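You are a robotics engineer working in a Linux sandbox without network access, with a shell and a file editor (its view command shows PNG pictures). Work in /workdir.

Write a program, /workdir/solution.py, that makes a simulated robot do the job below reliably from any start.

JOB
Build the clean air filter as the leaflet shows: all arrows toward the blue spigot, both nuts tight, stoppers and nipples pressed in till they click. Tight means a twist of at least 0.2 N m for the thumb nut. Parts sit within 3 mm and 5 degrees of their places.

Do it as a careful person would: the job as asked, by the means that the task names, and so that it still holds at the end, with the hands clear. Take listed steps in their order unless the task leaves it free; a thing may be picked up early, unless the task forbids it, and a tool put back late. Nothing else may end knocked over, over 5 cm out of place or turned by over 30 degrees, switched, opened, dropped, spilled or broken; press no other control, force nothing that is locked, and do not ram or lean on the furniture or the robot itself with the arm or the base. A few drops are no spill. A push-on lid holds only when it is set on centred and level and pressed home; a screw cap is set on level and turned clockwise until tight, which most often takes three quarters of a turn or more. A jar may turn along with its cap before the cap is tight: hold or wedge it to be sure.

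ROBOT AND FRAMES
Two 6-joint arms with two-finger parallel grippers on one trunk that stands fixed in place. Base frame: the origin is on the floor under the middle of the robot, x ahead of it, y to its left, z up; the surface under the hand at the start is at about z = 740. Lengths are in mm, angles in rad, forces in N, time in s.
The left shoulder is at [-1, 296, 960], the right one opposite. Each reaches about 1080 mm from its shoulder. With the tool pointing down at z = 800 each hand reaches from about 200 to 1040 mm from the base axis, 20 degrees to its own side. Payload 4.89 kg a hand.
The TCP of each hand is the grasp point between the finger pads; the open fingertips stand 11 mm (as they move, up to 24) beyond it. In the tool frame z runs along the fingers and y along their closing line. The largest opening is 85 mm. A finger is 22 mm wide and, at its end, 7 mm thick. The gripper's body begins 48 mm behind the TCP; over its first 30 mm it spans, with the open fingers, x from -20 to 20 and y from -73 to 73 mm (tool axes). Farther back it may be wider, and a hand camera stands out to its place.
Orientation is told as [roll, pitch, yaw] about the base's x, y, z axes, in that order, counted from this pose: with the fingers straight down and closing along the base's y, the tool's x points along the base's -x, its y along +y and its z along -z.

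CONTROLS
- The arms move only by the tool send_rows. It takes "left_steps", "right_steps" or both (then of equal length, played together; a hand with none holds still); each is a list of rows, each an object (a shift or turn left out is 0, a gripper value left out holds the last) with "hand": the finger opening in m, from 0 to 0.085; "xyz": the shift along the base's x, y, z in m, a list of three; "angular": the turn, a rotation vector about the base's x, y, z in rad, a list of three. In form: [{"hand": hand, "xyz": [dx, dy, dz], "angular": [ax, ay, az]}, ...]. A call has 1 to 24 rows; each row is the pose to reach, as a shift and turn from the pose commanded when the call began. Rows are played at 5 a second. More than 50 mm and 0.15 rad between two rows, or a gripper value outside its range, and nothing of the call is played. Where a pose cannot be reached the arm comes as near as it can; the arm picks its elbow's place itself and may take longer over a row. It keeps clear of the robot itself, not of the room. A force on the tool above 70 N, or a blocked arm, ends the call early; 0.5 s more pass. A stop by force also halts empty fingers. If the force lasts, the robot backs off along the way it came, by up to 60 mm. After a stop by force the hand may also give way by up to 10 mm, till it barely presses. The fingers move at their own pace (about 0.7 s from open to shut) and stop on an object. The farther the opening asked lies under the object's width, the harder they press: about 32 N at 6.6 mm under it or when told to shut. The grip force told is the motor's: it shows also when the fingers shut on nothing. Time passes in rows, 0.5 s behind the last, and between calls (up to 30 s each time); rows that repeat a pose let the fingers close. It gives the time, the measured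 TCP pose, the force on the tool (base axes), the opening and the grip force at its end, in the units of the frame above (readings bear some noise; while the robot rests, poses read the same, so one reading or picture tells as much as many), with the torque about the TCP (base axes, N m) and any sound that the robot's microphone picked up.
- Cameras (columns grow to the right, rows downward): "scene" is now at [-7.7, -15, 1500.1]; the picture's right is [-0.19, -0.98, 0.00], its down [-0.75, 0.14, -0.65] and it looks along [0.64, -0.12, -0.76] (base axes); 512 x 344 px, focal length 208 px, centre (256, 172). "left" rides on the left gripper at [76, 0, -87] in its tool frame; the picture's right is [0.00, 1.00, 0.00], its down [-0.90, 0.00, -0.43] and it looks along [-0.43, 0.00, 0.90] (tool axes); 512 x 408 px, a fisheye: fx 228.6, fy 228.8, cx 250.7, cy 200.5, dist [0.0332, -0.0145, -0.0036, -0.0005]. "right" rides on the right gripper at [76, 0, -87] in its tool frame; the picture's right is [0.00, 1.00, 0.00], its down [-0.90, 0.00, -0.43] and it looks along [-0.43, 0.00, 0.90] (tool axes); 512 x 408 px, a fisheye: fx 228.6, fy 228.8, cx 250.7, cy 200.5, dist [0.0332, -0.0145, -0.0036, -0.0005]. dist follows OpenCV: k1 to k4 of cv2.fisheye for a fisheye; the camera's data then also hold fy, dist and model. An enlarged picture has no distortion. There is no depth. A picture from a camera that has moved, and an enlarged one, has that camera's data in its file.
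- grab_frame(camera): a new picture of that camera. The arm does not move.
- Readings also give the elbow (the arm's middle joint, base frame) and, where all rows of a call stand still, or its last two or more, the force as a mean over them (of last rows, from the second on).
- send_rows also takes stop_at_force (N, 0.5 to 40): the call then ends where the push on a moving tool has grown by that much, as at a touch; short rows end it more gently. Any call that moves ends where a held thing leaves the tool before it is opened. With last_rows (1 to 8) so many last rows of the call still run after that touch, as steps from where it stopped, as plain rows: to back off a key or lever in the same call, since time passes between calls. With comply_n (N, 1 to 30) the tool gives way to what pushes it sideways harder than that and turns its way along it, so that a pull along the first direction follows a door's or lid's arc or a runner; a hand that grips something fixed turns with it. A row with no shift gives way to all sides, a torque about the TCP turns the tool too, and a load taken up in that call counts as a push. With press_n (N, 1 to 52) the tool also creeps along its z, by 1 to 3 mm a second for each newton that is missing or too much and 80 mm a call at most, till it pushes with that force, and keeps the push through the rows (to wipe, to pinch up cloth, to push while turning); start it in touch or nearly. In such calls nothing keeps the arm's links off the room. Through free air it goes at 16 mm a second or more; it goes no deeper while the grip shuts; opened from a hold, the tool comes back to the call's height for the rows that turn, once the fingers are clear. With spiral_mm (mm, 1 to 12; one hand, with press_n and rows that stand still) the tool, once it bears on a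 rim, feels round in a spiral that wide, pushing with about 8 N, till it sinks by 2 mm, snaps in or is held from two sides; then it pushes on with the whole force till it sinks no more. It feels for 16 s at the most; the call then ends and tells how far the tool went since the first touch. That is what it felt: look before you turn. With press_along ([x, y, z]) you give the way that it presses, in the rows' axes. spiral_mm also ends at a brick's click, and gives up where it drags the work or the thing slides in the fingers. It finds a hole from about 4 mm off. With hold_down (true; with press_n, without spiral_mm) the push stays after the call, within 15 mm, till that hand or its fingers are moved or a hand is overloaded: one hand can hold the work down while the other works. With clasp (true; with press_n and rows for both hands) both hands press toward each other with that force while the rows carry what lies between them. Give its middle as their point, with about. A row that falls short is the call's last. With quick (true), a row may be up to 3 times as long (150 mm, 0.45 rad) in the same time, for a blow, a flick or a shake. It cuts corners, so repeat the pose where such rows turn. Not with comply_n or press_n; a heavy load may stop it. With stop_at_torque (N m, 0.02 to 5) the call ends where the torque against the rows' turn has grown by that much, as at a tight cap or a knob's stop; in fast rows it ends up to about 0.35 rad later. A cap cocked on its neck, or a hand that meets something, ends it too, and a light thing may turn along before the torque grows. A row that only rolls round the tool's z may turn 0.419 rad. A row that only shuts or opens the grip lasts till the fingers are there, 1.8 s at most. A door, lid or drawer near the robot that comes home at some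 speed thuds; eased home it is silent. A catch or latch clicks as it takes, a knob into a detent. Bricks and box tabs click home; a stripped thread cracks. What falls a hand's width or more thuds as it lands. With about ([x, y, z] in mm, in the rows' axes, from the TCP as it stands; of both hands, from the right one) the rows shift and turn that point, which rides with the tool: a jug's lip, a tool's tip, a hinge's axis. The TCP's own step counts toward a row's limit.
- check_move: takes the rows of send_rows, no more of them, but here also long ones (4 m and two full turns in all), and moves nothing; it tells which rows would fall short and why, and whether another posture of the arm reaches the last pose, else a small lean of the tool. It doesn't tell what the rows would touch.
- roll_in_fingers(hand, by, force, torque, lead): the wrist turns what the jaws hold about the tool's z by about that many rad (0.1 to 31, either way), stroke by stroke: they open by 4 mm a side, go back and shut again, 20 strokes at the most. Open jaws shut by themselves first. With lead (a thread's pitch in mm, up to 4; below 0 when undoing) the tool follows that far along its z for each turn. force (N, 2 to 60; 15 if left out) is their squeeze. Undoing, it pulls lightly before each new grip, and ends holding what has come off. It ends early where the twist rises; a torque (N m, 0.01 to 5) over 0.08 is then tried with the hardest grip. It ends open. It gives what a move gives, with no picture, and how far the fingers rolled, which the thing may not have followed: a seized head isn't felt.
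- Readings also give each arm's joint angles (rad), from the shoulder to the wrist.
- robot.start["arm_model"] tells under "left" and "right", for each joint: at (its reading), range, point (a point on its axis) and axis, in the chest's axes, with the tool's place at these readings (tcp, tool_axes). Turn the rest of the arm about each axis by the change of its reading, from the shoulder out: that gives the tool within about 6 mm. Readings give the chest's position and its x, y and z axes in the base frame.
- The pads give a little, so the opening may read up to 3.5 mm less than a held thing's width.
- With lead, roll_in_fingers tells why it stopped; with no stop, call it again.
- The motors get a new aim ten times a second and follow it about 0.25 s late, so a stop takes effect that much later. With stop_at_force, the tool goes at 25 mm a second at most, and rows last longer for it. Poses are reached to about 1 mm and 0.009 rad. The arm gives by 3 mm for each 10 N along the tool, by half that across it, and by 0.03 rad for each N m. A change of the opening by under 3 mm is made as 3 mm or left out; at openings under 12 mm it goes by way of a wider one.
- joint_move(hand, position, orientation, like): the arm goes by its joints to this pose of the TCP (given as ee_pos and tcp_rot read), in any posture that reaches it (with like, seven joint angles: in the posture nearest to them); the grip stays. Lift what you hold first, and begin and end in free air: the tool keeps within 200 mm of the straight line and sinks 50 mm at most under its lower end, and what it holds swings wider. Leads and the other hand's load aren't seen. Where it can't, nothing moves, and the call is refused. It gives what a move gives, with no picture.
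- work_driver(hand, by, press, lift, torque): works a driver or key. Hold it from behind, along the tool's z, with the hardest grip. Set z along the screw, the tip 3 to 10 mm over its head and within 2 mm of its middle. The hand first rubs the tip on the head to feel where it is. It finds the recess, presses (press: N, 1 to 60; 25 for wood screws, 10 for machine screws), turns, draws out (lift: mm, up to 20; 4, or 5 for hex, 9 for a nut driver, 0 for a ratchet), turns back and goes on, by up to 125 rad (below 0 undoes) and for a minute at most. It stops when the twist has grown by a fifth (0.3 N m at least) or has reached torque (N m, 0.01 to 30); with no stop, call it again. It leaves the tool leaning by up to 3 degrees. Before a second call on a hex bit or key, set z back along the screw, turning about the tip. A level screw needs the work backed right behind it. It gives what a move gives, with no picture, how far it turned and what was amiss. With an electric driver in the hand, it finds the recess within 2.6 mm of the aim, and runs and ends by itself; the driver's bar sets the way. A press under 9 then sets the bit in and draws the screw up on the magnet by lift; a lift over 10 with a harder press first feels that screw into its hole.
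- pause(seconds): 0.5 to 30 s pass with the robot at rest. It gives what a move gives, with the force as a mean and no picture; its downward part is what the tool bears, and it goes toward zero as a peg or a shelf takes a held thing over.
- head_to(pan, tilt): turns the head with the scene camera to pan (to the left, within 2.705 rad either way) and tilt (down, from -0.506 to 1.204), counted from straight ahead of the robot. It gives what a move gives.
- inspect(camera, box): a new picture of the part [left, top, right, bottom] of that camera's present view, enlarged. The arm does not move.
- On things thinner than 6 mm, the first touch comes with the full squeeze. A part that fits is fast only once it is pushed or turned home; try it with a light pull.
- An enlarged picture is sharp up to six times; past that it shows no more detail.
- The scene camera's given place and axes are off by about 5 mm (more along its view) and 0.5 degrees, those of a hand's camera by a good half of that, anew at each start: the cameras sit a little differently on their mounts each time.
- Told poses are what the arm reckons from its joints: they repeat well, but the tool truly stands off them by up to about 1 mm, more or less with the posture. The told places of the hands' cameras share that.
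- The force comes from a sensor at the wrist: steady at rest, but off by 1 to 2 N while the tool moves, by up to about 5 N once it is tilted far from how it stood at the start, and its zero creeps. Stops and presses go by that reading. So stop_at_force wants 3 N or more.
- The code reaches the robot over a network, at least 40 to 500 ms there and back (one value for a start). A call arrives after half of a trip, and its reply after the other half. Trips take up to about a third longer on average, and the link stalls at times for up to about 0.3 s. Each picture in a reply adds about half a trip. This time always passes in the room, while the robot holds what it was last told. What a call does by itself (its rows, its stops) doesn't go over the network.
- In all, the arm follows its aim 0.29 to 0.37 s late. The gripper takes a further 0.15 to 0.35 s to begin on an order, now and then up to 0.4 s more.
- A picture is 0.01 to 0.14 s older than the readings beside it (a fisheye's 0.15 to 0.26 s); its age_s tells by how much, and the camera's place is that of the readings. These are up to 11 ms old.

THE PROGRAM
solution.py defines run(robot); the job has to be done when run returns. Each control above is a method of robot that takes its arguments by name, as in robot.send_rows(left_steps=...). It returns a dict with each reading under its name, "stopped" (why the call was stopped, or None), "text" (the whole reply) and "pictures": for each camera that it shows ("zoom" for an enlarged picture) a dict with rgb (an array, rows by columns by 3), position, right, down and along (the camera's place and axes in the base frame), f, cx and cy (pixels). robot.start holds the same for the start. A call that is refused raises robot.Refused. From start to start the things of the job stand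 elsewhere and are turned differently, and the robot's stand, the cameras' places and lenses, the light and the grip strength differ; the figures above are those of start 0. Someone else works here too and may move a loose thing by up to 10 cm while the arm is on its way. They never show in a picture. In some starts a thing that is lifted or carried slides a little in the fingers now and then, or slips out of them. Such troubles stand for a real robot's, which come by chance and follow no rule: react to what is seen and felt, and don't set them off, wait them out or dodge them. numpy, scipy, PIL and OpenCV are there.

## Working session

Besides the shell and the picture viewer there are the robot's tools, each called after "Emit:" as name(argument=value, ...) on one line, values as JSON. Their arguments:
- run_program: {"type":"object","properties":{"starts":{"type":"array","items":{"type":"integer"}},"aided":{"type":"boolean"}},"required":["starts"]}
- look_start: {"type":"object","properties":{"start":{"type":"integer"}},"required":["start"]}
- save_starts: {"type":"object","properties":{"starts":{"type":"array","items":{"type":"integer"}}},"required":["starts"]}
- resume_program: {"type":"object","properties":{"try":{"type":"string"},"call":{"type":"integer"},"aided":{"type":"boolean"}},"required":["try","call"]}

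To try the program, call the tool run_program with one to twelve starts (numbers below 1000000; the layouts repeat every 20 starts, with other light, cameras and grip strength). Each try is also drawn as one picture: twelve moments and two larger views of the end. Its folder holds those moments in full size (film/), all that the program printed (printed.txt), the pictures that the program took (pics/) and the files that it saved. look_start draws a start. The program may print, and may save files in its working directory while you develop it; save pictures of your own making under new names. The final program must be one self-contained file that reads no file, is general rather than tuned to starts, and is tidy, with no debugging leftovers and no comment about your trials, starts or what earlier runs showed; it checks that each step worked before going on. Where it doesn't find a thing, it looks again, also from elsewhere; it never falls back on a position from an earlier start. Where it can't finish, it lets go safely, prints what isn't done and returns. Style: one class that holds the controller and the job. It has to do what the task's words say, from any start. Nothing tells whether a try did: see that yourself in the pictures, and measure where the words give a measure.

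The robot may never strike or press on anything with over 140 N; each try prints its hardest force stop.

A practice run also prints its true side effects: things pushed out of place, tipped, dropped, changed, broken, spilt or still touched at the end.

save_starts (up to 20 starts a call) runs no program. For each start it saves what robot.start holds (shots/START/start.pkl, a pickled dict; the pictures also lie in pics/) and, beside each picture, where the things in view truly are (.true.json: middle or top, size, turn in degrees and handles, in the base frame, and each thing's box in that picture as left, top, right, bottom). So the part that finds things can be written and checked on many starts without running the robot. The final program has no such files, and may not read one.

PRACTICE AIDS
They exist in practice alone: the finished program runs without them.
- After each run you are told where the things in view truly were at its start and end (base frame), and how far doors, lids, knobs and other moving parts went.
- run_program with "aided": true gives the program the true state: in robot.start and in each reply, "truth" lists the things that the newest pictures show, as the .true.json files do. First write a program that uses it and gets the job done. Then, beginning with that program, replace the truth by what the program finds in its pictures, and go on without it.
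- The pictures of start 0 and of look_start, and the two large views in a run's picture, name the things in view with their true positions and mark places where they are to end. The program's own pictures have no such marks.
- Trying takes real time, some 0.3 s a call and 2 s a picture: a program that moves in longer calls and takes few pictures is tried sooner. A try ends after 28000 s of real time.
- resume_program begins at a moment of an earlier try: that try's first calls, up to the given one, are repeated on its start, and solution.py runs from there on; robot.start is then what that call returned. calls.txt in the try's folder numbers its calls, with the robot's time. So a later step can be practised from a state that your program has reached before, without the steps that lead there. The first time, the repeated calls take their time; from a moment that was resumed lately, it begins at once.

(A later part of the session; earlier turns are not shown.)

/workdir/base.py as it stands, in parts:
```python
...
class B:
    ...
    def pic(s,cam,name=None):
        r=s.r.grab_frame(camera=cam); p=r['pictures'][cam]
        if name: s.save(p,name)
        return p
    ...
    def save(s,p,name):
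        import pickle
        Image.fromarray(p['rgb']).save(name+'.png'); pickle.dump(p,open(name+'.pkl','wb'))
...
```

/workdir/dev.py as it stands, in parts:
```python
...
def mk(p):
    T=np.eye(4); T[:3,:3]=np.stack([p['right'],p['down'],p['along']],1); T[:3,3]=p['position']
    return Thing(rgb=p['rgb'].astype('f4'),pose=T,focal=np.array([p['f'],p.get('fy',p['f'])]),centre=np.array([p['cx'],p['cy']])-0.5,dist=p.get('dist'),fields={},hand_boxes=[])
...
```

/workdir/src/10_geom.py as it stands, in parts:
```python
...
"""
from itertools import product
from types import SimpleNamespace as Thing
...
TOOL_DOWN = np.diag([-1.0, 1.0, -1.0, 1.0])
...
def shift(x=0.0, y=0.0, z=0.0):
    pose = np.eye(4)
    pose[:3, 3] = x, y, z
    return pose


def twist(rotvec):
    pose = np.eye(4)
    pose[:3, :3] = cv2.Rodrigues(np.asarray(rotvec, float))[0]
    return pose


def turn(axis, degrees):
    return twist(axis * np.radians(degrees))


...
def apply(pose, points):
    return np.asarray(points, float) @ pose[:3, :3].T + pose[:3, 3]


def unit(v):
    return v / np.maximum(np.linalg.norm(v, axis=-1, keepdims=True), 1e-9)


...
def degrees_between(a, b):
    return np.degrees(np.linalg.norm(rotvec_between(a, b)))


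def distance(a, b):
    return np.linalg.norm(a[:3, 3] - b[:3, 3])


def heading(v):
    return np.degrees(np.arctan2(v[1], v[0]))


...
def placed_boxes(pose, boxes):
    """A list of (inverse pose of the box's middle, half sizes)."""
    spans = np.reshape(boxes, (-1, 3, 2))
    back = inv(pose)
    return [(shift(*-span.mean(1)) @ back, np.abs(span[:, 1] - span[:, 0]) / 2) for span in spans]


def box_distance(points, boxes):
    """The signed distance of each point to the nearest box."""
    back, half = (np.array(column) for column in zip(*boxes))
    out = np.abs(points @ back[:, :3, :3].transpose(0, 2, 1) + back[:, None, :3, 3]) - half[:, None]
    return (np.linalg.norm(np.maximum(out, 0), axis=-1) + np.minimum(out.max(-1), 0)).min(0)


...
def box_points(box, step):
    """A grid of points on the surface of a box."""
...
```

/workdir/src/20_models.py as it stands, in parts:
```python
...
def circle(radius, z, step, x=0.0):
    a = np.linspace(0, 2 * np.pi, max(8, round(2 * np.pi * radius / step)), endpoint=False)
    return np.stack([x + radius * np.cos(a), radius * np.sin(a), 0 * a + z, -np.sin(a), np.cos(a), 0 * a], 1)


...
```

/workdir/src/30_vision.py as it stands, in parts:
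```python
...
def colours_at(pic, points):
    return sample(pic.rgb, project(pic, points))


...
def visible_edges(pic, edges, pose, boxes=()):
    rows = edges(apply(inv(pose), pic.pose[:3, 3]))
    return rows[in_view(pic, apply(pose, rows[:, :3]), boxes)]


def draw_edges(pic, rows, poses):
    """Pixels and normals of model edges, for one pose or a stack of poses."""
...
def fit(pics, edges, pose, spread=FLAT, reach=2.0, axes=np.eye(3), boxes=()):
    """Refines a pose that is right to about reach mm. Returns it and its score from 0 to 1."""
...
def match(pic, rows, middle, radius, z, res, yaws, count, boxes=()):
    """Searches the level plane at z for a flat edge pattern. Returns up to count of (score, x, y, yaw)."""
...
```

View /workdir/v/a.png

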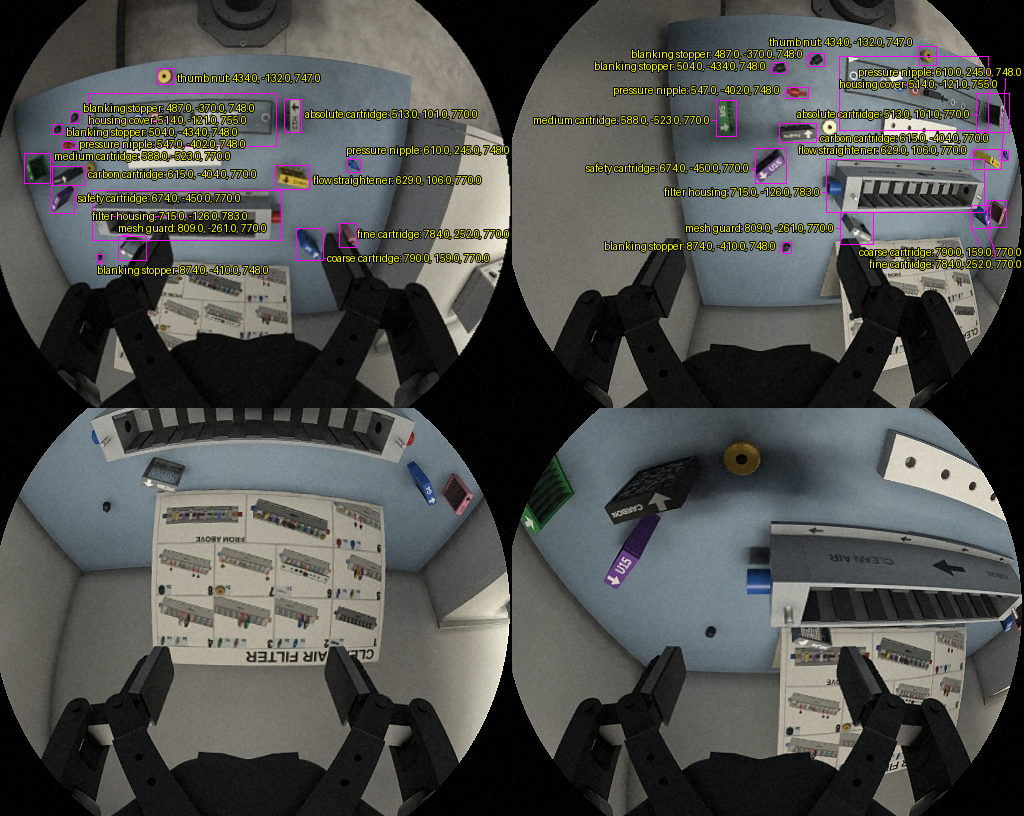

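```bash
cd /workdir && python sheet.py v/b.png 3 runs/004_start0/S1.png runs/004_start0/Sz0.png runs/004_start0/Sz1.png runs/004_start0/Sz2.png runs/004_start0/Tzcov.png runs/004_start0/Tzblk.png; python sheet.py v/c.png 5 $(for i in $(seq 0 19); do echo shots/$i/pics/000_left.png; done); cat sheet.py; cat runs/004_start0/solution.py | tail -40
```

```text
import sys
from PIL import Image
out=sys.argv[1]; n=int(sys.argv[2]); fs=sys.argv[3:]
ims=[Image.open(f).convert('RGB') for f in fs]
w=max(i.width for i in ims); h=max(i.height for i in ims)
M=Image.new('RGB',(w*n,h*((len(ims)+n-1)//n)))
for k,i in enumerate(ims): M.paste(i,((k%n)*w,(k//n)*h))
M.save(out)
    uv=np.asarray(uv,float); M=np.stack([p['right'],p['down'],p['along']],1)
    x=(uv[...,0]-p['cx'])/p['f']; y=(uv[...,1]-p['cy'])/p.get('fy',p['f'])
    if p.get('model')=='fisheye':
        td=np.hypot(x,y); th=td.copy(); k=p['dist']
        for _ in range(8):
            t2=th*th; th=td/(1+t2*(k[0]+t2*(k[1]+t2*(k[2]+t2*k[3]))))
        sc=np.sin(th)/np.maximum(td,1e-9); d=np.stack([x*sc,y*sc,np.cos(th)],-1)
    else:
        d=np.stack([x,y,np.ones_like(x)],-1); d/=np.linalg.norm(d,axis=-1,keepdims=True)
    return d@M.T
def onz(p,uv,z):
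    d=ray(p,uv); return p['position']+d*((z-p['position'][2])/d[...,2])[...,None]
def ortho(p,x0,x1,y0,y1,z,res):
    # rows: x from x1 down to x0 ; cols: y from y1 down to y0 (as the robot sees it)
    X,Y=np.meshgrid(np.arange(x1,x0,-res),np.arange(y1,y0,-res),indexing='ij')
    uv=project(p,np.stack([X,Y,np.full_like(X,z)],-1)).astype('f4')
    return cv2.remap(p['rgb'],uv[...,0],uv[...,1],cv2.INTER_CUBIC)
def lookzoom(b,h,P,rad,name=None):
    pos,R=b.pose(h)
    cam=dict(position=pos+R@np.array([76,0,-87.]),right=R@np.array([0,1,0.]),down=R@np.array([-.9024,0,-.4307]),along=R@np.array([-.4307,0,.9024]),f=228.6,fy=228.8,cx=250.7,cy=200.5,dist=[0.0332,-0.0145,-0.0036,-0.0005],model='fisheye')
    uv=project(cam,P); r=228.6*rad/np.linalg.norm(cam['position']-P)
    return b.zoom(h,[max(0,uv[0]-r),max(0,uv[1]-r),min(512,uv[0]+r),min(408,uv[1]+r)],name)
def camat(b,h,P,dist,yaw=0,lean=0):
    # camera axis through P, leaning by lean deg from vertical
    R=tool(yaw,25.5-lean); a=R@np.array([-.4307,0,.9024]); c=np.array(P)-a*dist
    b.move(h,c-R@np.array([76,0,-87.]),R,hold=2)
def run(robot):
    b=B(robot)
    b.move('left',[460,330,1100])
    h='right'
    for i,y in enumerate([-290,-210,-126,-42,38]):
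        camat(b,h,[715,y,812],200); b.rep(h); b.pic(h,f'H{i}'); lookzoom(b,h,np.array([715,y,812]),55,f'Hz{i}')
    for i,y in enumerate([-290,-126,38]):
        camat(b,h,[715,y,812],200,0,55); b.rep(h); b.pic(h,f'S{i}'); lookzoom(b,h,np.array([715,y,812]),55,f'Sz{i}')
    for i,y in enumerate([-290,-210,-121,-42,38]):
        camat(b,h,[514,y,745],200); b.rep(h); b.pic(h,f'C{i}'); lookzoom(b,h,np.array([514,y,745]),55,f'Cz{i}')
    for n,P in dict(cov=[514,-121,755],nut=[434,-132,747],nip=[547,-402,748],stop=[504,-434,748],blk=[600,-180,750],car=[588,-523,770]).items():
        b.move(h,b.cmd[h][0]+[0,0,40])
        camat(b,h,P,200); b.pic(h,f'T{n}'); lookzoom(b,h,np.array(P),40,f'Tz{n}')
        camat(b,h,P,220,0,60); b.rep(h); b.pic(h,f'O{n}'); lookzoom(b,h,np.array(P),40,f'Oz{n}')
```

View /workdir/v/b.png

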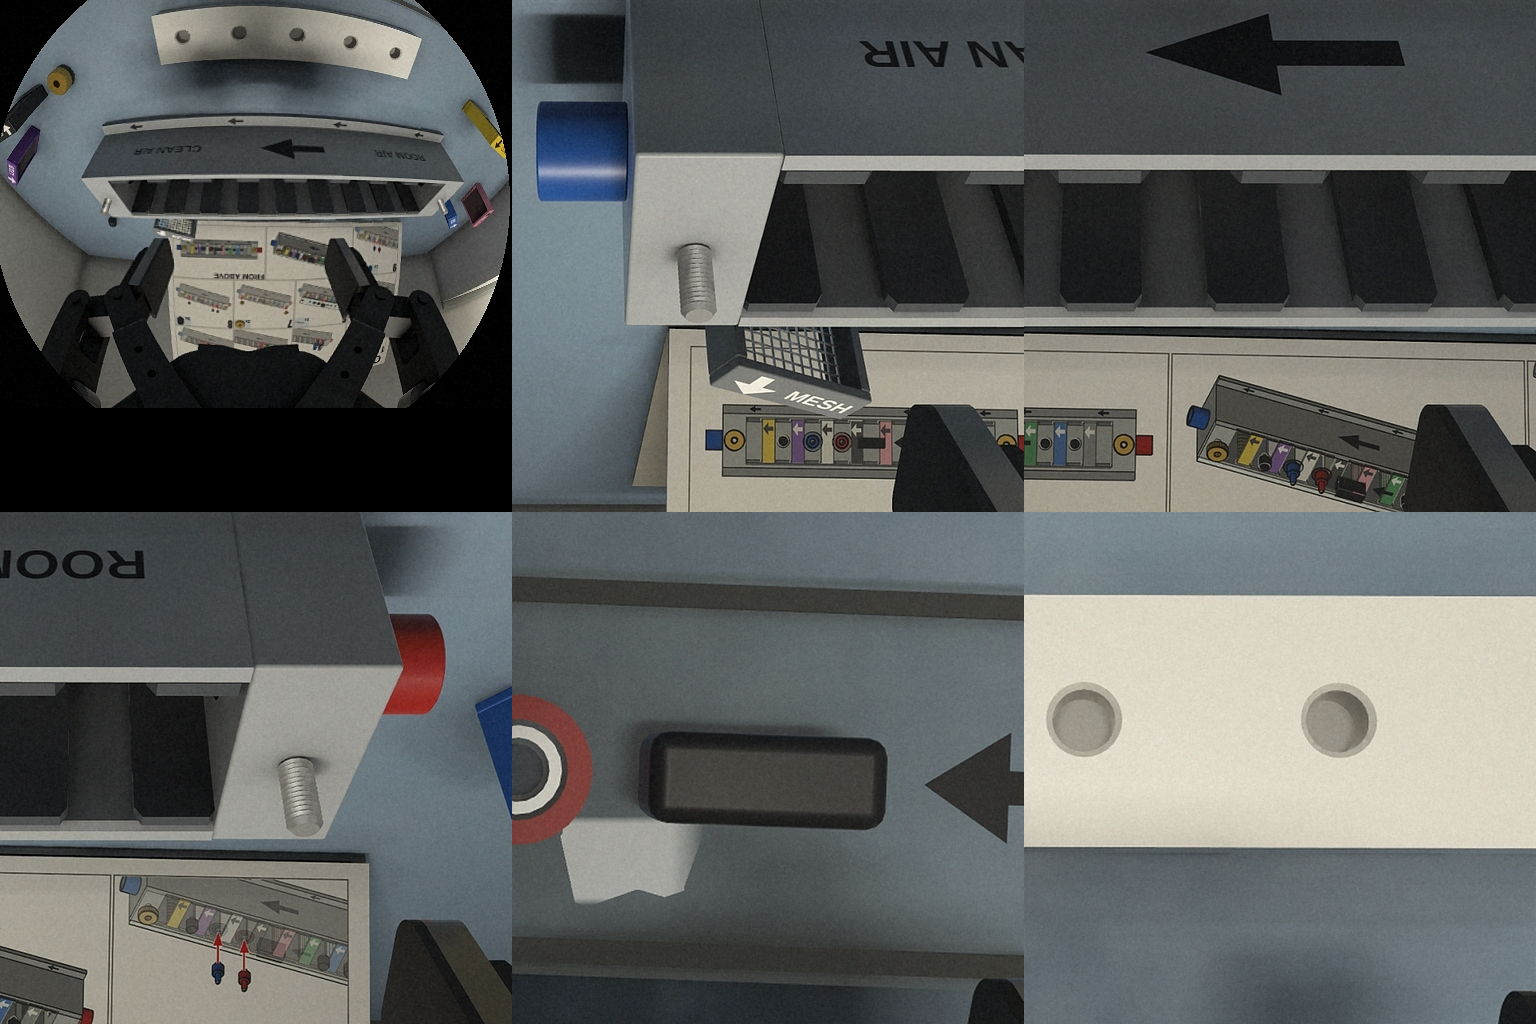

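View /workdir/v/c.png

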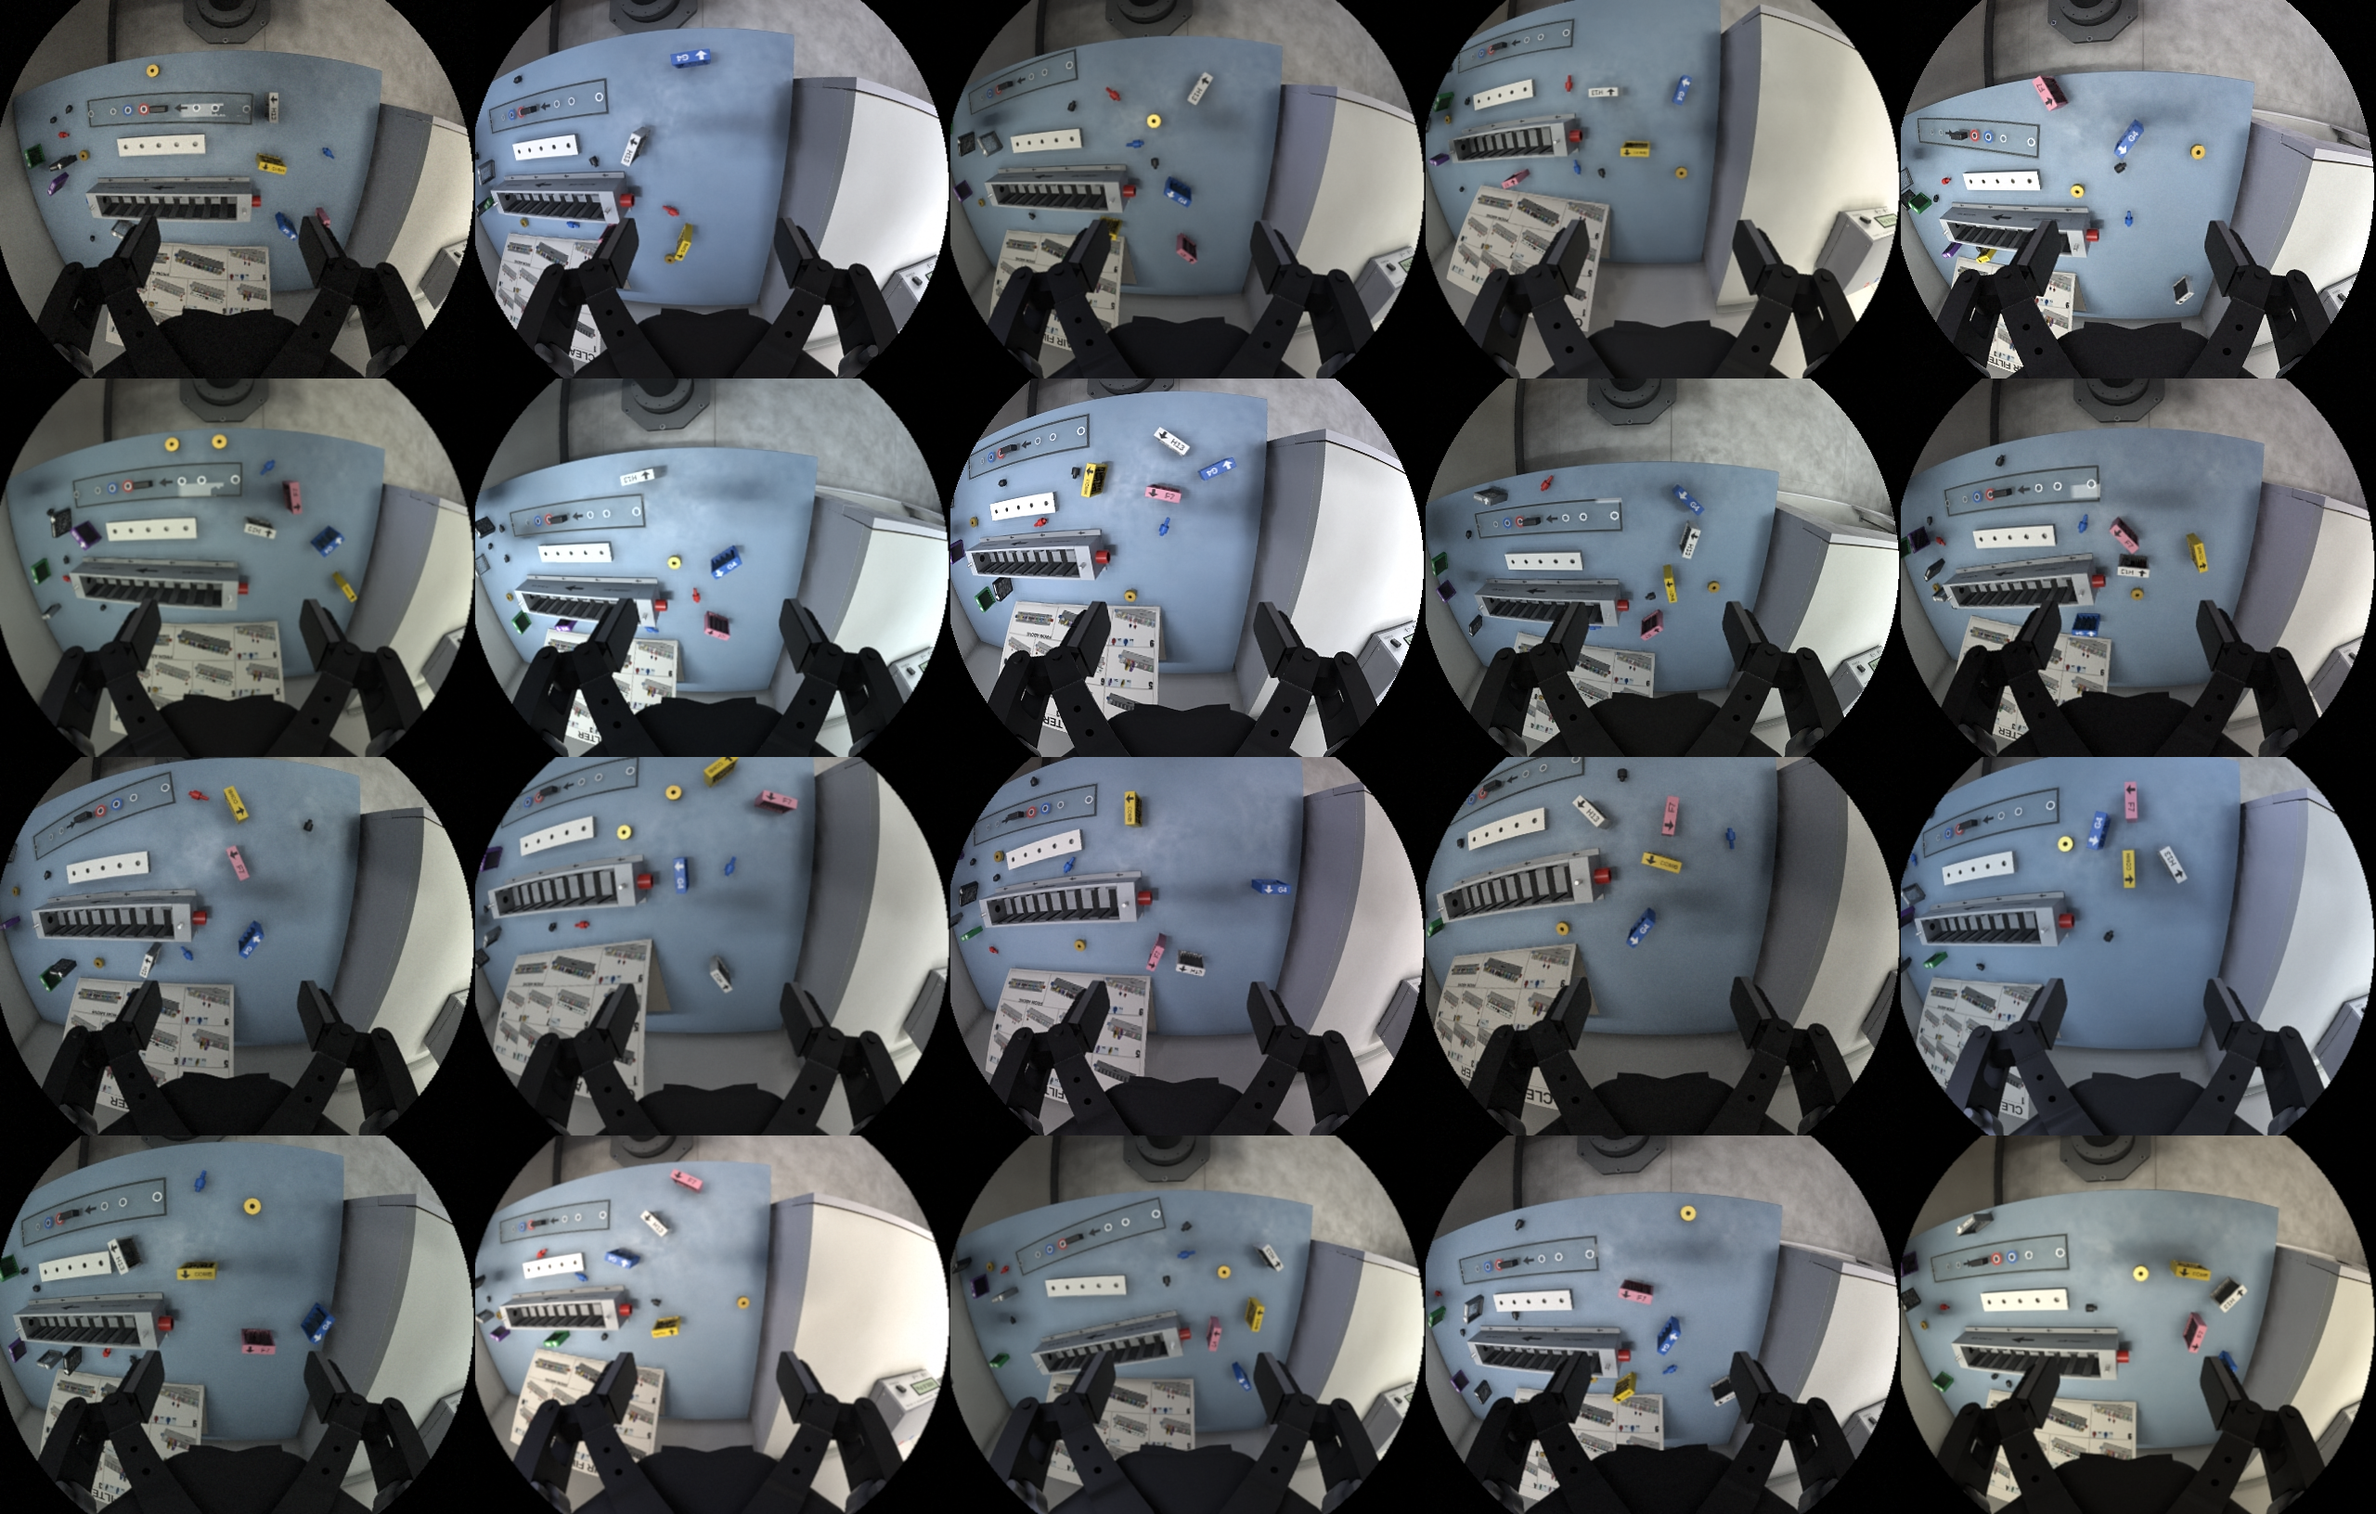

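```bash
cd /workdir && cat > t2.py <<'EOF'
from dev import *
import base
for a,b in [('H0','Hz0'),('C1','Cz1'),('Tblk','Tzblk'),('Tnut','Tznut'),('S0','Sz0')]:
    w=pickle.load(open(f'runs/004_start0/{a}.pkl','rb')); z=pickle.load(open(f'runs/004_start0/{b}.pkl','rb'))
    W,Zm=mk(w),mk(z)
    u,v=np.meshgrid(np.arange(512.),np.arange(512.))
    d=np.stack([(u-Zm.centre[0])/Zm.focal[0],(v-Zm.centre[1])/Zm.focal[1],1+0*u],-1)*200
    im=colours_at(W,apply(Zm.pose,d)).mean(-1); k=Zm.focal[0]/W.focal[0]
    ref=cv2.GaussianBlur(Zm.rgb.mean(-1),(0,0),k*.8)
    M=np.eye(2,3,dtype='f4'); _,M=cv2.findTransformECC(ref[20:-20,20:-20].copy(),im[20:-20,20:-20].copy(),M,cv2.MOTION_AFFINE)
    print(a,k,(M@[236,236,1]-236)/k,M[0,0],M[1,1],z['f'],z['cx'],z['cy'],[k for k in z])
EOF
python t2.py; cat runs/004_start0/calls.txt | sed -n 1,8p | cut -c1-200; grep inspect runs/005_start0/calls.txt | head -3; python -c "
import pickle
s=pickle.load(open('shots/3/start.pkl','rb')); print([k for k in s]); print(s['text'][:1500]); print({k:v for k,v in s['pictures']['left'].items() if k!='rgb'})
for i in range(20):
    s=pickle.load(open(f'shots/{i}/start.pkl','rb')); print(i,s['left_ee_pos'],s['right_ee_pos'],s['chest position'],s['left_tcp_rot'])
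"
```

```text
H0 3.879265091863517 [-0.22 -0.17] 1.0030338 1.0037345 886.8 256.8 258.1 ['position', 'right', 'down', 'along', 'f', 'cx', 'cy', 'age_s', 'rgb']
C1 3.783464566929134 [-0.44 -0.24] 1.0006266 1.0035654 864.9 84.8 253.6 ['position', 'right', 'down', 'along', 'f', 'cx', 'cy', 'age_s', 'rgb']
Tblk 5.519685039370079 [-0.24 -0.07] 0.9998723 1.0087328 1261.8 23.7 259.1 ['position', 'right', 'down', 'along', 'f', 'cx', 'cy', 'age_s', 'rgb']
Tnut 5.3849518810148735 [-0.19 -0.18] 1.0032884 1.0003959 1231.0 25.9 252.7 ['position', 'right', 'down', 'along', 'f', 'cx', 'cy', 'age_s', 'rgb']
S0 3.783464566929134 [-0.11 -0.26] 1.0010692 0.99820787 864.9 84.8 253.6 ['position', 'right', 'down', 'along', 'f', 'cx', 'cy', 'age_s', 'rgb']
1 2.4 s send_rows
2 5.1 s send_rows
3 5.3 s grab_frame
4 5.6 s inspect
5 7.6 s send_rows
6 7.8 s grab_frame
7 8.1 s inspect
8 10.0 s send_rows
51 70.6 s inspect
53 72.6 s inspect
57 78.6 s inspect
['stopped', 'text', 'time_s', 'left_ee_pos', 'left_tcp_rot', 'left_wrist_force', 'left_torque', 'left_width', 'left_finger_force', 'left_joint angles', 'left_elbow', 'right_ee_pos', 'right_tcp_rot', 'right_wrist_force', 'right_torque', 'right_width', 'right_finger_force', 'right_joint angles', 'right_elbow', 'chest position', 'chest axes', 'head pan, tilt', 'pictures', 'arm_model']
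time_s: 0.0
left_ee_pos: [645.6, 300.1, 1107.8]
left_tcp_rot: [0.0, 0.0, 0.0]
left_wrist_force: [0.0, 0.0, 0.0]
left_torque: [0.0, 0.0, 0.0]
left_width: 85.1
left_finger_force: 0.0
left_joint angles: [-0.024, 0.216, 0.0, 1.419, 1.635, 1.571, -0.024]
left_elbow: [152.0, 414.9, 1374.9]
right_ee_pos: [639.2, -234.3, 1049.6]
right_tcp_rot: [0.0, 0.0, 0.0]
right_wrist_force: [0.0, 0.0, 0.0]
right_torque: [0.0, 0.0, 0.0]
right_width: 85.1
right_finger_force: 0.0
right_joint angles: [0.089, 0.26, 0.0, 1.513, 1.773, 1.571, 0.089]
right_elbow: [168.0, -403.1, 1371.2]
chest position: [-0.1, -0.2, 960.0]
chest axes: [[1.0, -0.0002, 0.0], [0.0002, 1.0, 0.0], [0.0, 0.0, 1.0]]
head pan, tilt: [-0.059, 0.922]
{'position': array([ 569.9,  300. , 1195.3]), 'right': array([-2.e-04,  1.e+00, -8.e-04]), 'down': array([9.025e-01, 5.000e-04, 4.307e-01]), 'along': array([ 4.307e-01, -7.000e-04, -9.025e-01]), 'f': 228.6, 'cx': 250.7, 'cy': 200.5, 'fy': 228.8, 'dist': array([ 0.0332, -0.0145, -0.0036, -0.0005]), 'model': 'fisheye', 'age_s': 0.229}
0 [559.7, 24.2, 1093.9] [633.6, -462.9, 1076.2] [0.1, -0.1, 960.0] [0.002, 0.0, -0.002]
1 [588.2, 273.9, 1021.3] [696.8, -340.3, 1038.6] [-0.2, 0.1, 960.1] [0.0, 0.0, 0.0]
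2 [585.2, 179.2, 1069.2] [547.0, -298.6, 999.2] [0.2, 0.2, 959.9] [0.0, 0.0, 0.0]
3 [645.6, 300.1, 1107.8] [639.2, -234.3, 1049.6] [-0.1, -0.2, 960.0] [0.0, 0.0, 0.0]
4 [559.5, 202.9, 1025.5] [592.8, -333.4, 1034.0] [0.0, -0.2, 960.2] [0.0, -0.002, 0.0]
5 [559.1, 39.8, 1067.1] [498.4, -415.7, 1017.4] [-0.1, -0.2, 959.9] [0.0, 0.0, 0.0]
6 [516.1, 218.8, 1043.2] [565.6, -208.8, 1049.7] [0.0, 0.0, 959.9] [0.0, 0.0, 0.0]
7 [623.5, 272.0, 1047.7] [630.6, -355.5, 1100.8] [0.0, -0.1, 959.9] [0.0, 0.0, -0.002]
8 [546.1, 126.3, 1052.7] [699.8, -366.3, 1053.3] [0.0, -0.1, 960.2] [0.0, 0.0, 0.0]
9 [557.0, 66.9, 1036.6] [592.6, -438.5, 1013.7] [0.0, -0.0, 960.1] [-0.002, 0.002, 0.002]
10 [607.0, 173.8, 1045.5] [645.4, -424.6, 1082.3] [-0.2, 0.2, 959.9] [0.0, 0.0, 0.0]
11 [629.3, 125.9, 1041.0] [638.2, -496.1, 1007.4] [0.0, 0.1, 959.9] [0.0, 0.0, -0.001]
12 [594.2, 87.1, 1054.5] [549.4, -495.0, 1026.5] [-0.1, 0.0, 960.1] [0.0, 0.0, 0.0]
13 [635.0, 113.9, 1017.0] [604.3, -521.3, 1093.9] [0.1, -0.0, 960.0] [0.0, 0.0, -0.001]
14 [660.4, 238.7, 1022.6] [690.1, -361.7, 1003.1] [0.1, -0.1, 960.0] [0.0, 0.0, 0.0]
15 [670.0, 237.0, 1006.0] [488.7, -274.3, 1081.1] [0.1, -0.0, 960.0] [0.0, 0.0, 0.002]
16 [612.9, 294.5, 1092.9] [607.2, -298.0, 1051.0] [-0.0, 0.0, 960.2] [-0.002, -0.001, 0.002]
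17 [552.5, 93.1, 1088.8] [672.2, -396.1, 1033.1] [-0.2, -0.1, 959.9] [0.0, 0.0, 0.0]
18 [588.1, 191.7, 1034.7] [639.9, -406.1, 1109.5] [0.2, -0.1, 960.0] [0.0, 0.0, 0.0]
19 [541.9, 141.7, 1029.2] [623.1, -318.3, 1083.4] [0.0, -0.2, 960.0] [0.0, 0.0, 0.0]
```

```bash
cd /workdir && cat > src/25_arm.py <<'EOF'
# ---------------------------------------------------------------- the arms and the hands

SIDE = {"left": 1, "right": -1}
SHOULDER = np.array([60.0, 420.0, 960.0])
UPPER_ARM, FOREARM, WRIST_LINK, WRIST_TO_TCP = 425.0, 392.0, 100.0, 242.1
CAMERA = shift(76, 0, -87) @ turn(Y, -25.5) @ turn(Z, 90)
CAMERA_BOX = (60, 97, -14, 14, -114, -82)
PARK = {"left": shift(330, 400, 1250) @ TOOL_DOWN, "right": shift(300, -285, 1300) @ TOOL_DOWN}


def posture(hand, poses):
    """For a stack of tool poses: which are in reach, the roll of the wrist, and balls that enclose the arm."""
    mirror = np.array([1, SIDE[hand], 1])
    x, z = poses[:, :3, 0] * mirror, poses[:, :3, 2] * mirror
    wrist = poses[:, :3, 3] * mirror - SHOULDER - WRIST_TO_TCP * z
    radius = np.maximum(np.hypot(wrist[:, 0], wrist[:, 1]), 135)
    pan = np.arctan2(wrist[:, 1], wrist[:, 0]) + np.arcsin(134 / radius)
    ahead = np.stack([np.cos(pan), np.sin(pan), 0 * pan], 1)
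    outward = np.cross(Z, ahead)
    link = unit(np.cross(z, outward))
    fore_end = wrist - WRIST_LINK * link + 127 * outward
    far, high = (fore_end * ahead).sum(1), fore_end[:, 2]
    bend = np.arccos(np.clip((far ** 2 + high ** 2 - UPPER_ARM ** 2 - FOREARM ** 2) / (2 * UPPER_ARM * FOREARM), -1, 1))
    lift = np.arctan2(far, high) - np.arctan2(FOREARM * np.sin(bend), UPPER_ARM + FOREARM * np.cos(bend))
    pitch = lift + bend - np.arctan2(-link[:, 2], (link * ahead).sum(1))
    roll = np.arctan2(-(x * np.cross(link, z)).sum(1), -(x * link).sum(1)) * SIDE[hand]
    reachable = (bend > 0.22) & (bend < 2.75) & (pitch > -1.0) & (np.abs(roll) < 2.97) & (radius > 220)
    reachable &= np.abs((z * outward).sum(1)) < 0.9
    elbow = UPPER_ARM * (np.sin(lift)[:, None] * ahead + np.cos(lift)[:, None] * Z) - 7 * outward
    balls = [elbow + (fore_end - elbow) * f for f in (0.3, 0.6, 0.8)] + [fore_end + 20 * outward]
    balls += [elbow + 20 * outward, wrist - WRIST_LINK * link - 15 * link, wrist - 15 * z, wrist + 55 * z]
    return reachable, roll, (np.stack(balls, 1) + SHOULDER) * mirror


def fingertip(opening):
    """How far the fingertips stand beyond the TCP."""
    return np.interp(opening, [27, 55, 85], [24, 20, 11])


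def finger_boxes(opening):
    h, tip = opening / 2, fingertip(opening)
    one = [(-11, 11, h, h + 7, tip - 38, tip), (-7.5, 7.5, h + 5, h + 13, tip - 46, tip - 7),
           (-13.5, 13.5, h + 5, h + 30, tip - 58, tip - 42), (-19.5, 19.5, 8, 68, -90, tip - 62)]
    return one + [(x0, x1, -y1, -y0, z0, z1) for x0, x1, y0, y1, z0, z1 in one]


PALM_BOXES = [(-30, 30, -42, 42, -105, -50), (-38, 38, -38, 38, -160, -90), (-53, -30, -20, 20, -120, -83)]


@lru_cache(None)
def hand_points(opening):
    """Points on the hand, and the room that each of them needs."""
    boxes = finger_boxes(opening)
    fine = np.vstack([box_points(box, 6.5) for box in boxes[:2] + boxes[4:6]])
    coarse = np.vstack([box_points(box, 22) for box in [*boxes[2:4], *boxes[6:], *PALM_BOXES, CAMERA_BOX]])
    return np.vstack([fine, coarse]), np.repeat([0.0, 3.0], [len(fine), len(coarse)])


def clearances(hand, poses, opening, boxes, load=None):
    """For a stack of tool poses, the gap from the arm, the hand and its load to the boxes; -99 if out of reach."""
    reachable, _, balls = posture(hand, poses)
    points, room = hand_points(round(opening))
    if load is not None:
        points, room = np.vstack([points, load]), np.append(room, np.zeros(len(load)))
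    gaps = np.full(len(poses), -99.0)
    for i in np.flatnonzero(reachable):
        camera = apply(poses[i], [(90, 0, -100)])
        if np.linalg.norm(balls[i, :4] - camera, axis=1).min() > 85:
            near = [box for box, gap in zip(boxes, box_distances(poses[i, None, :3, 3], boxes)[:, 0]) if gap < 230]
            gaps[i] = (box_distances(balls[i], boxes) - 50).min()
            if near:
                gaps[i] = min(gaps[i], (box_distances(apply(poses[i], points), near) - room).min())
    return gaps


def sweep(hand, start, goal, step=45.0):
    """Poses on a straight line, close enough to be rows; the wrist rolls evenly, within its range."""
    roll = posture(hand, np.array([start, goal]))[1]
    axis = np.cross(start[:3, 2], goal[:3, 2])
    swing = unit(axis) * np.arctan2(np.linalg.norm(axis), start[:3, 2] @ goal[:3, 2])
    count = int(distance(start, goal) / step) + 1
    while True:
        shares = np.arange(1, count + 1) / count
        poses = np.array([twist(f * swing) @ start for f in shares])
        poses[:, :3, 3] = start[:3, 3] + shares[:, None] * (goal[:3, 3] - start[:3, 3])
        lag = posture(hand, poses)[1] - roll[0] - shares * (roll[1] - roll[0])
        poses = poses @ np.array([twist(Z * a) for a in lag])
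        widest = max(degrees_between(a, b) for a, b in zip([start, *poses], poses))
        if widest < 8 or count > 90:
            return poses
        count = max(count + 1, min(int(count * widest / 7.8), 91))


EOF
python - <<'EOF'
import re
s=open('/workdir/src/10_geom.py').read()
s=s.replace('from itertools import product','from functools import lru_cache\nfrom itertools import product')
s=s.replace('''def box_distance(points, boxes):
    """The signed distance of each point to the nearest box."""''','''def box_distances(points, boxes):
    """The signed distance from each box (rows) to each point (columns)."""''')
s=s.replace("    return (np.linalg.norm(np.maximum(out, 0), axis=-1) + np.minimum(out.max(-1), 0)).min(0)","    return np.linalg.norm(np.maximum(out, 0), axis=-1) + np.minimum(out.max(-1), 0)")
open('/workdir/src/10_geom.py','w').write(s)
EOF
cat >> src/30_vision.py <<'EOF'
def picture_of(shot, mount=np.eye(4), tool=None, opening=85):
    """A camera's picture, with the camera's pose corrected by the error of its mount."""
    pose = shift(*shot["position"])
    pose[:3, :3] = Rotation.from_matrix(np.stack([shot["right"], shot["down"], shot["along"]], 1)).as_matrix()
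    hand = [] if tool is None else placed_boxes(tool, finger_boxes(opening) + PALM_BOXES)
    dist = shot.get("dist")
    return Thing(rgb=shot["rgb"].astype(np.float32), pose=pose @ mount, dist=dist, fields={},
                 focal=np.array([shot["f"], shot.get("fy", shot["f"])]),
                 centre=np.array([shot["cx"], shot["cy"]]) - (0.5 if dist is None else 0.7),
                 hand_boxes=[(back, half + 1.5) for back, half in hand])


def locate(pics, edges, middle, radius, z, res, yaws, boxes=()):
    """The pose and the score of the best fit of a level, flat edge model anywhere around the middle."""
    rows = edges(np.array([0, 0, 500.0]))
    guesses = [guess for pic in pics for guess in match(pic, rows, middle, radius, z, res, yaws, 3, boxes)]
    fits = [fit(pics, edges, shift(x, y, z) @ turn(Z, yaw), reach=2.5 * res, boxes=boxes)
            for _, x, y, yaw in sorted(guesses, reverse=True)[:6]]
    return max(fits, key=lambda f: f[1], default=(None, 0.0))


EOF
cat > dev.py <<'EOF'
import glob,pickle,json,time
import numpy as np, cv2
from PIL import Image
for f in sorted(glob.glob('/workdir/src/[1-8]*.py')): exec(compile(open(f).read(),f,'exec'))
np.set_printoptions(precision=2,suppress=True,linewidth=160)
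def mk(p): return picture_of(p)
def LP(f): return mk(pickle.load(open(f,'rb')))
def LJ(f):
    p={k:(np.array(v) if isinstance(v,list) else v) for k,v in json.load(open(f+'.json')).items()}; p['rgb']=np.array(Image.open(f+'.png').convert('RGB')); return mk(p)
def toolpose(r,h):
    T=shift(*r[h+'_ee_pos']); T[:3,:3]=Rotation.from_euler('xyz',r[h+'_tcp_rot']).as_matrix(); return T@TOOL_DOWN
def startpics(s):
    st=pickle.load(open(f'/workdir/shots/{s}/start.pkl','rb'))
    return [picture_of(st['pictures'][h],tool=toolpose(st,h)) for h in ('left','right')],st
def truth(s):
    T={}
    for cn in ['scene','left','right']:
        for t in json.load(open(f'/workdir/shots/{s%20}/pics/000_{cn}.true.json'))['things']: T[(t['name'],tuple(t['centre']))]=t
    return list(T.values())
def overlay(pic,items,k=2,gamma=.7):
    im=(255*(cv2.resize(pic.rgb.astype('f4'),None,fx=k,fy=k,interpolation=cv2.INTER_CUBIC).clip(0,255)/255)**gamma).astype('u1')
    for it in items:
        e,T=it[:2]; e=EDGES[e] if isinstance(e,str) else e
        if T is None: continue
        rows=visible_edges(pic,e,T)
        if not len(rows): continue
        uv=(draw_edges(pic,rows,T)[0]+.5)*k-.5
        for q in uv: cv2.circle(im,(int(round(q[0])),int(round(q[1]))),0 if k<2 else 1,(0,255,0),-1)
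        if len(it)>2: cv2.putText(im,it[2],(int(uv[:,0].min()),int(uv[:,1].min())-3),0,.45,(255,255,0))
    return im
def sheet(ims,n,out='/workdir/v/a.png'):
    h=max(i.shape[0] for i in ims); w=max(i.shape[1] for i in ims)
    M=np.zeros((h*((len(ims)+n-1)//n),w*n,3),'u1')
    for k,i in enumerate(ims): M[(k//n)*h:(k//n)*h+i.shape[0],(k%n)*w:(k%n)*w+i.shape[1]]=i
    Image.fromarray(M).save(out)
def desc(T): return 'None' if T is None else f'({T[0,3]:.2f},{T[1,3]:.2f},{T[2,3]:.2f}) yaw {heading(T[:3,0]):.2f} up {np.round(T[:3,2],3)}'
EOF
cat > t2.py <<'EOF'
from dev import *
ims=[]
for s in range(20):
    pics,st=startpics(s)
    if s==3:
        print(pics[0].pose,toolpose(st,'left')@CAMERA)
        for h in SIDE: print(posture(h,toolpose(st,h)[None]),st[h+'_elbow'],st[h+'_joint angles'])
    t=time.time()
    T,sc=locate(pics,EDGES['table'],(700,-130),800,740,5,np.arange(-12,13,1.))
    t1=time.time()
    H,sh=locate(pics,EDGES['housing'],(700,-130),400,808,2,np.arange(-180,0,1.5))
    t2=time.time()
    B,sb=locate(pics,EDGES['block'],(600,-130),300,756,2,np.arange(-180,0,3))
    tr=[t for t in truth(s) if t['name']=='filter housing'][0]
    print(s,desc(T)[:36],round(sc,2),'|',desc(H)[:36],round(sh,2),tr['centre'][:2],tr['yaw'],'|',desc(B)[:36],round(sb,2),np.array([t1-t,t2-t1,time.time()-t2]))
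    ims+=[overlay(p,[('table',T),('housing',H),('block',B)],1) for p in pics]
sheet(ims[:12],4)
EOF
python t2.py
```

```text
0 (750.02,-135.60,740.00) yaw 0.00 up  0.81 | (713.55,-127.46,808.00) yaw -89.53 u 0.71 [715.0, -126.0] -90.0 | (591.63,-132.02,756.00) yaw -90.03 u 0.85 [0.68 2.55 0.64]
1 (752.51,-77.90,740.00) yaw 0.16 up [ 0.64 | (699.97,-82.56,808.00) yaw -89.99 up 0.75 [700.0, -80.0] -90.0 | (593.18,-83.63,756.00) yaw -89.98 up 0.81 [0.61 2.46 0.65]
2 (750.32,-128.41,740.00) yaw -0.06 up 0.87 | (695.52,-134.17,808.00) yaw -90.01 u 0.69 [700.0, -130.0] -90.0 | (589.91,-131.58,756.00) yaw -90.02 u 0.82 [0.63 2.85 0.62]
[[  -0.      0.9     0.43  569.9 ]
 [   1.      0.     -0.    300.  ]
 [  -0.      0.43   -0.9  1195.3 ]
 [   0.      0.      0.      1.  ]] [[  -0.      0.9     0.43  569.6 ]
 [   1.      0.      0.    300.1 ]
 [  -0.      0.43   -0.9  1194.8 ]
 [   0.      0.      0.      1.  ]]
(array([ True]), array([-0.02]), array([[[ 268.81,  418.04, 1367.52],
        [ 386.13,  420.87, 1359.97],
        [ 464.35,  422.76, 1354.93],
        [ 542.08,  444.64, 1349.9 ],
        [ 151.  ,  435.2 , 1375.07],
        [ 530.63,  297.32, 1349.9 ],
        [ 645.6 ,  300.1 , 1364.9 ],
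        [ 645.6 ,  300.1 , 1294.9 ]]])) [152.0, 414.9, 1374.9] [-0.024, 0.216, 0.0, 1.419, 1.635, 1.571, -0.024]
(array([ True]), array([-0.09]), array([[[ 283.04, -393.27, 1347.  ],
        [ 397.78, -383.13, 1323.3 ],
        [ 474.27, -376.37, 1307.5 ],
        [ 552.53, -389.53, 1291.7 ],
        [ 170.06, -423.33, 1370.69],
        [ 524.65, -244.42, 1291.7 ],
        [ 639.2 , -234.3 , 1306.7 ],
        [ 639.2 , -234.3 , 1236.7 ]]])) [168.0, -403.1, 1371.2] [0.089, 0.26, 0.0, 1.513, 1.773, 1.571, 0.089]
3 (698.91,-71.49,740.00) yaw 0.02 up [ 0.55 | (653.77,-74.80,808.00) yaw -90.31 up 0.83 [654.0, -76.0] -90.0 | (542.21,-79.72,756.00) yaw -89.78 up 0.93 [0.66 2.52 0.55]
4 (801.59,-85.00,740.00) yaw 0.31 up [ 0.68 | (753.15,-82.32,808.00) yaw -90.09 up 0.77 [750.0, -80.0] -90.0 | (645.03,-82.94,756.00) yaw -89.92 up 0.96 [0.66 2.06 0.34]
5 (754.87,-129.28,740.00) yaw 0.12 up  0.81 | (709.94,-142.66,808.00) yaw -92.52 u 0.81 [707.0, -141.0] -92.0 | (595.84,-132.54,756.00) yaw -90.07 u 0.97 [0.45 1.79 0.51]
6 (750.31,-79.87,740.00) yaw 0.01 up [ 0.68 | (701.62,-79.16,808.00) yaw -90.21 up 0.73 [700.0, -80.0] -90.0 | (594.10,-78.97,756.00) yaw -90.07 up 0.81 [0.54 1.9  0.69]
7 (747.65,-73.98,740.00) yaw -0.24 up  0.75 | (698.41,-80.08,808.00) yaw -90.59 up 0.72 [700.0, -80.0] -90.0 | (590.12,-79.52,756.00) yaw -90.24 up 0.86 [0.66 2.77 0.52]
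8 (803.06,-133.40,740.00) yaw -0.38 up 0.78 | (737.37,-149.88,808.00) yaw -89.42 u 0.81 [738.0, -147.0] -89.0 | (642.17,-132.42,756.00) yaw -90.48 u 0.69 [0.58 1.9  0.54]
9 (751.71,-187.57,740.00) yaw -0.52 up 0.79 | (695.56,-201.46,808.00) yaw -84.22 u 0.68 [696.0, -196.0] -84.0 | (593.68,-183.27,756.00) yaw -91.30 u 0.66 [0.54 1.77 0.35]
10 (710.55,-97.95,740.00) yaw 0.26 up [ 0.61 | (644.29,-87.61,808.00) yaw -91.95 up 0.8 [639.0, -86.0] -92.0 | (548.98,-80.57,756.00) yaw -89.99 up 0.9 [0.36 1.49 0.35]
11 (719.80,0.68,740.00) yaw 0.66 up [0. 0.41 | (600.78,-180.98,808.00) yaw -90.01 u 0.7 [600.0, -180.0] -90.0 | (494.09,-180.84,756.00) yaw -91.45 u 0.64 [0.44 2.11 0.43]
12 (654.67,-176.86,740.00) yaw 0.01 up  0.76 | (602.67,-178.10,808.00) yaw -90.56 u 0.69 [600.0, -180.0] -90.0 | (494.83,-200.87,756.00) yaw -86.30 u 0.87 [0.39 2.17 0.63]
13 (714.67,-183.15,740.00) yaw -0.07 up 0.57 | (609.47,-174.62,808.00) yaw -87.47 u 0.86 [608.0, -176.0] -88.0 | (492.96,-178.84,756.00) yaw -89.87 u 0.96 [0.55 2.61 0.52]
14 (409.96,-96.82,740.00) yaw -0.45 up  0.5 | (701.29,-76.57,808.00) yaw -89.71 up 0.69 [700.0, -80.0] -90.0 | (594.05,-79.26,756.00) yaw -89.90 up 0.76 [0.54 2.84 0.62]
15 (797.90,-75.33,740.00) yaw -0.15 up  0.77 | (747.31,-80.74,808.00) yaw -90.11 up 0.79 [750.0, -80.0] -90.0 | (639.49,-79.89,756.00) yaw -90.12 up 0.88 [0.38 2.33 0.43]
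16 (751.78,-79.30,740.00) yaw 0.03 up [ 0.87 | (697.39,-81.16,808.00) yaw -89.81 up 0.69 [700.0, -80.0] -90.0 | (590.40,-79.79,756.00) yaw -89.76 up 0.59 [0.67 2.7  0.58]
17 (752.69,-123.21,740.00) yaw 0.02 up  0.73 | (737.27,-100.51,808.00) yaw -77.97 u 0.8 [737.0, -102.0] -78.0 | (592.43,-127.99,756.00) yaw -90.16 u 0.96 [0.49 2.76 0.69]
18 (802.76,-80.23,740.00) yaw 0.08 up [ 0.7 | (750.41,-78.18,808.00) yaw -90.36 up 0.62 [750.0, -80.0] -90.0 | (643.73,-76.69,756.00) yaw -90.06 up 0.69 [0.62 2.2  0.53]
19 (750.07,-78.53,740.00) yaw -0.07 up  0.81 | (697.32,-79.34,808.00) yaw -90.19 up 0.71 [700.0, -80.0] -90.0 | (593.30,-81.85,756.00) yaw -89.90 up 0.68 [0.57 2.8  0.65]
```

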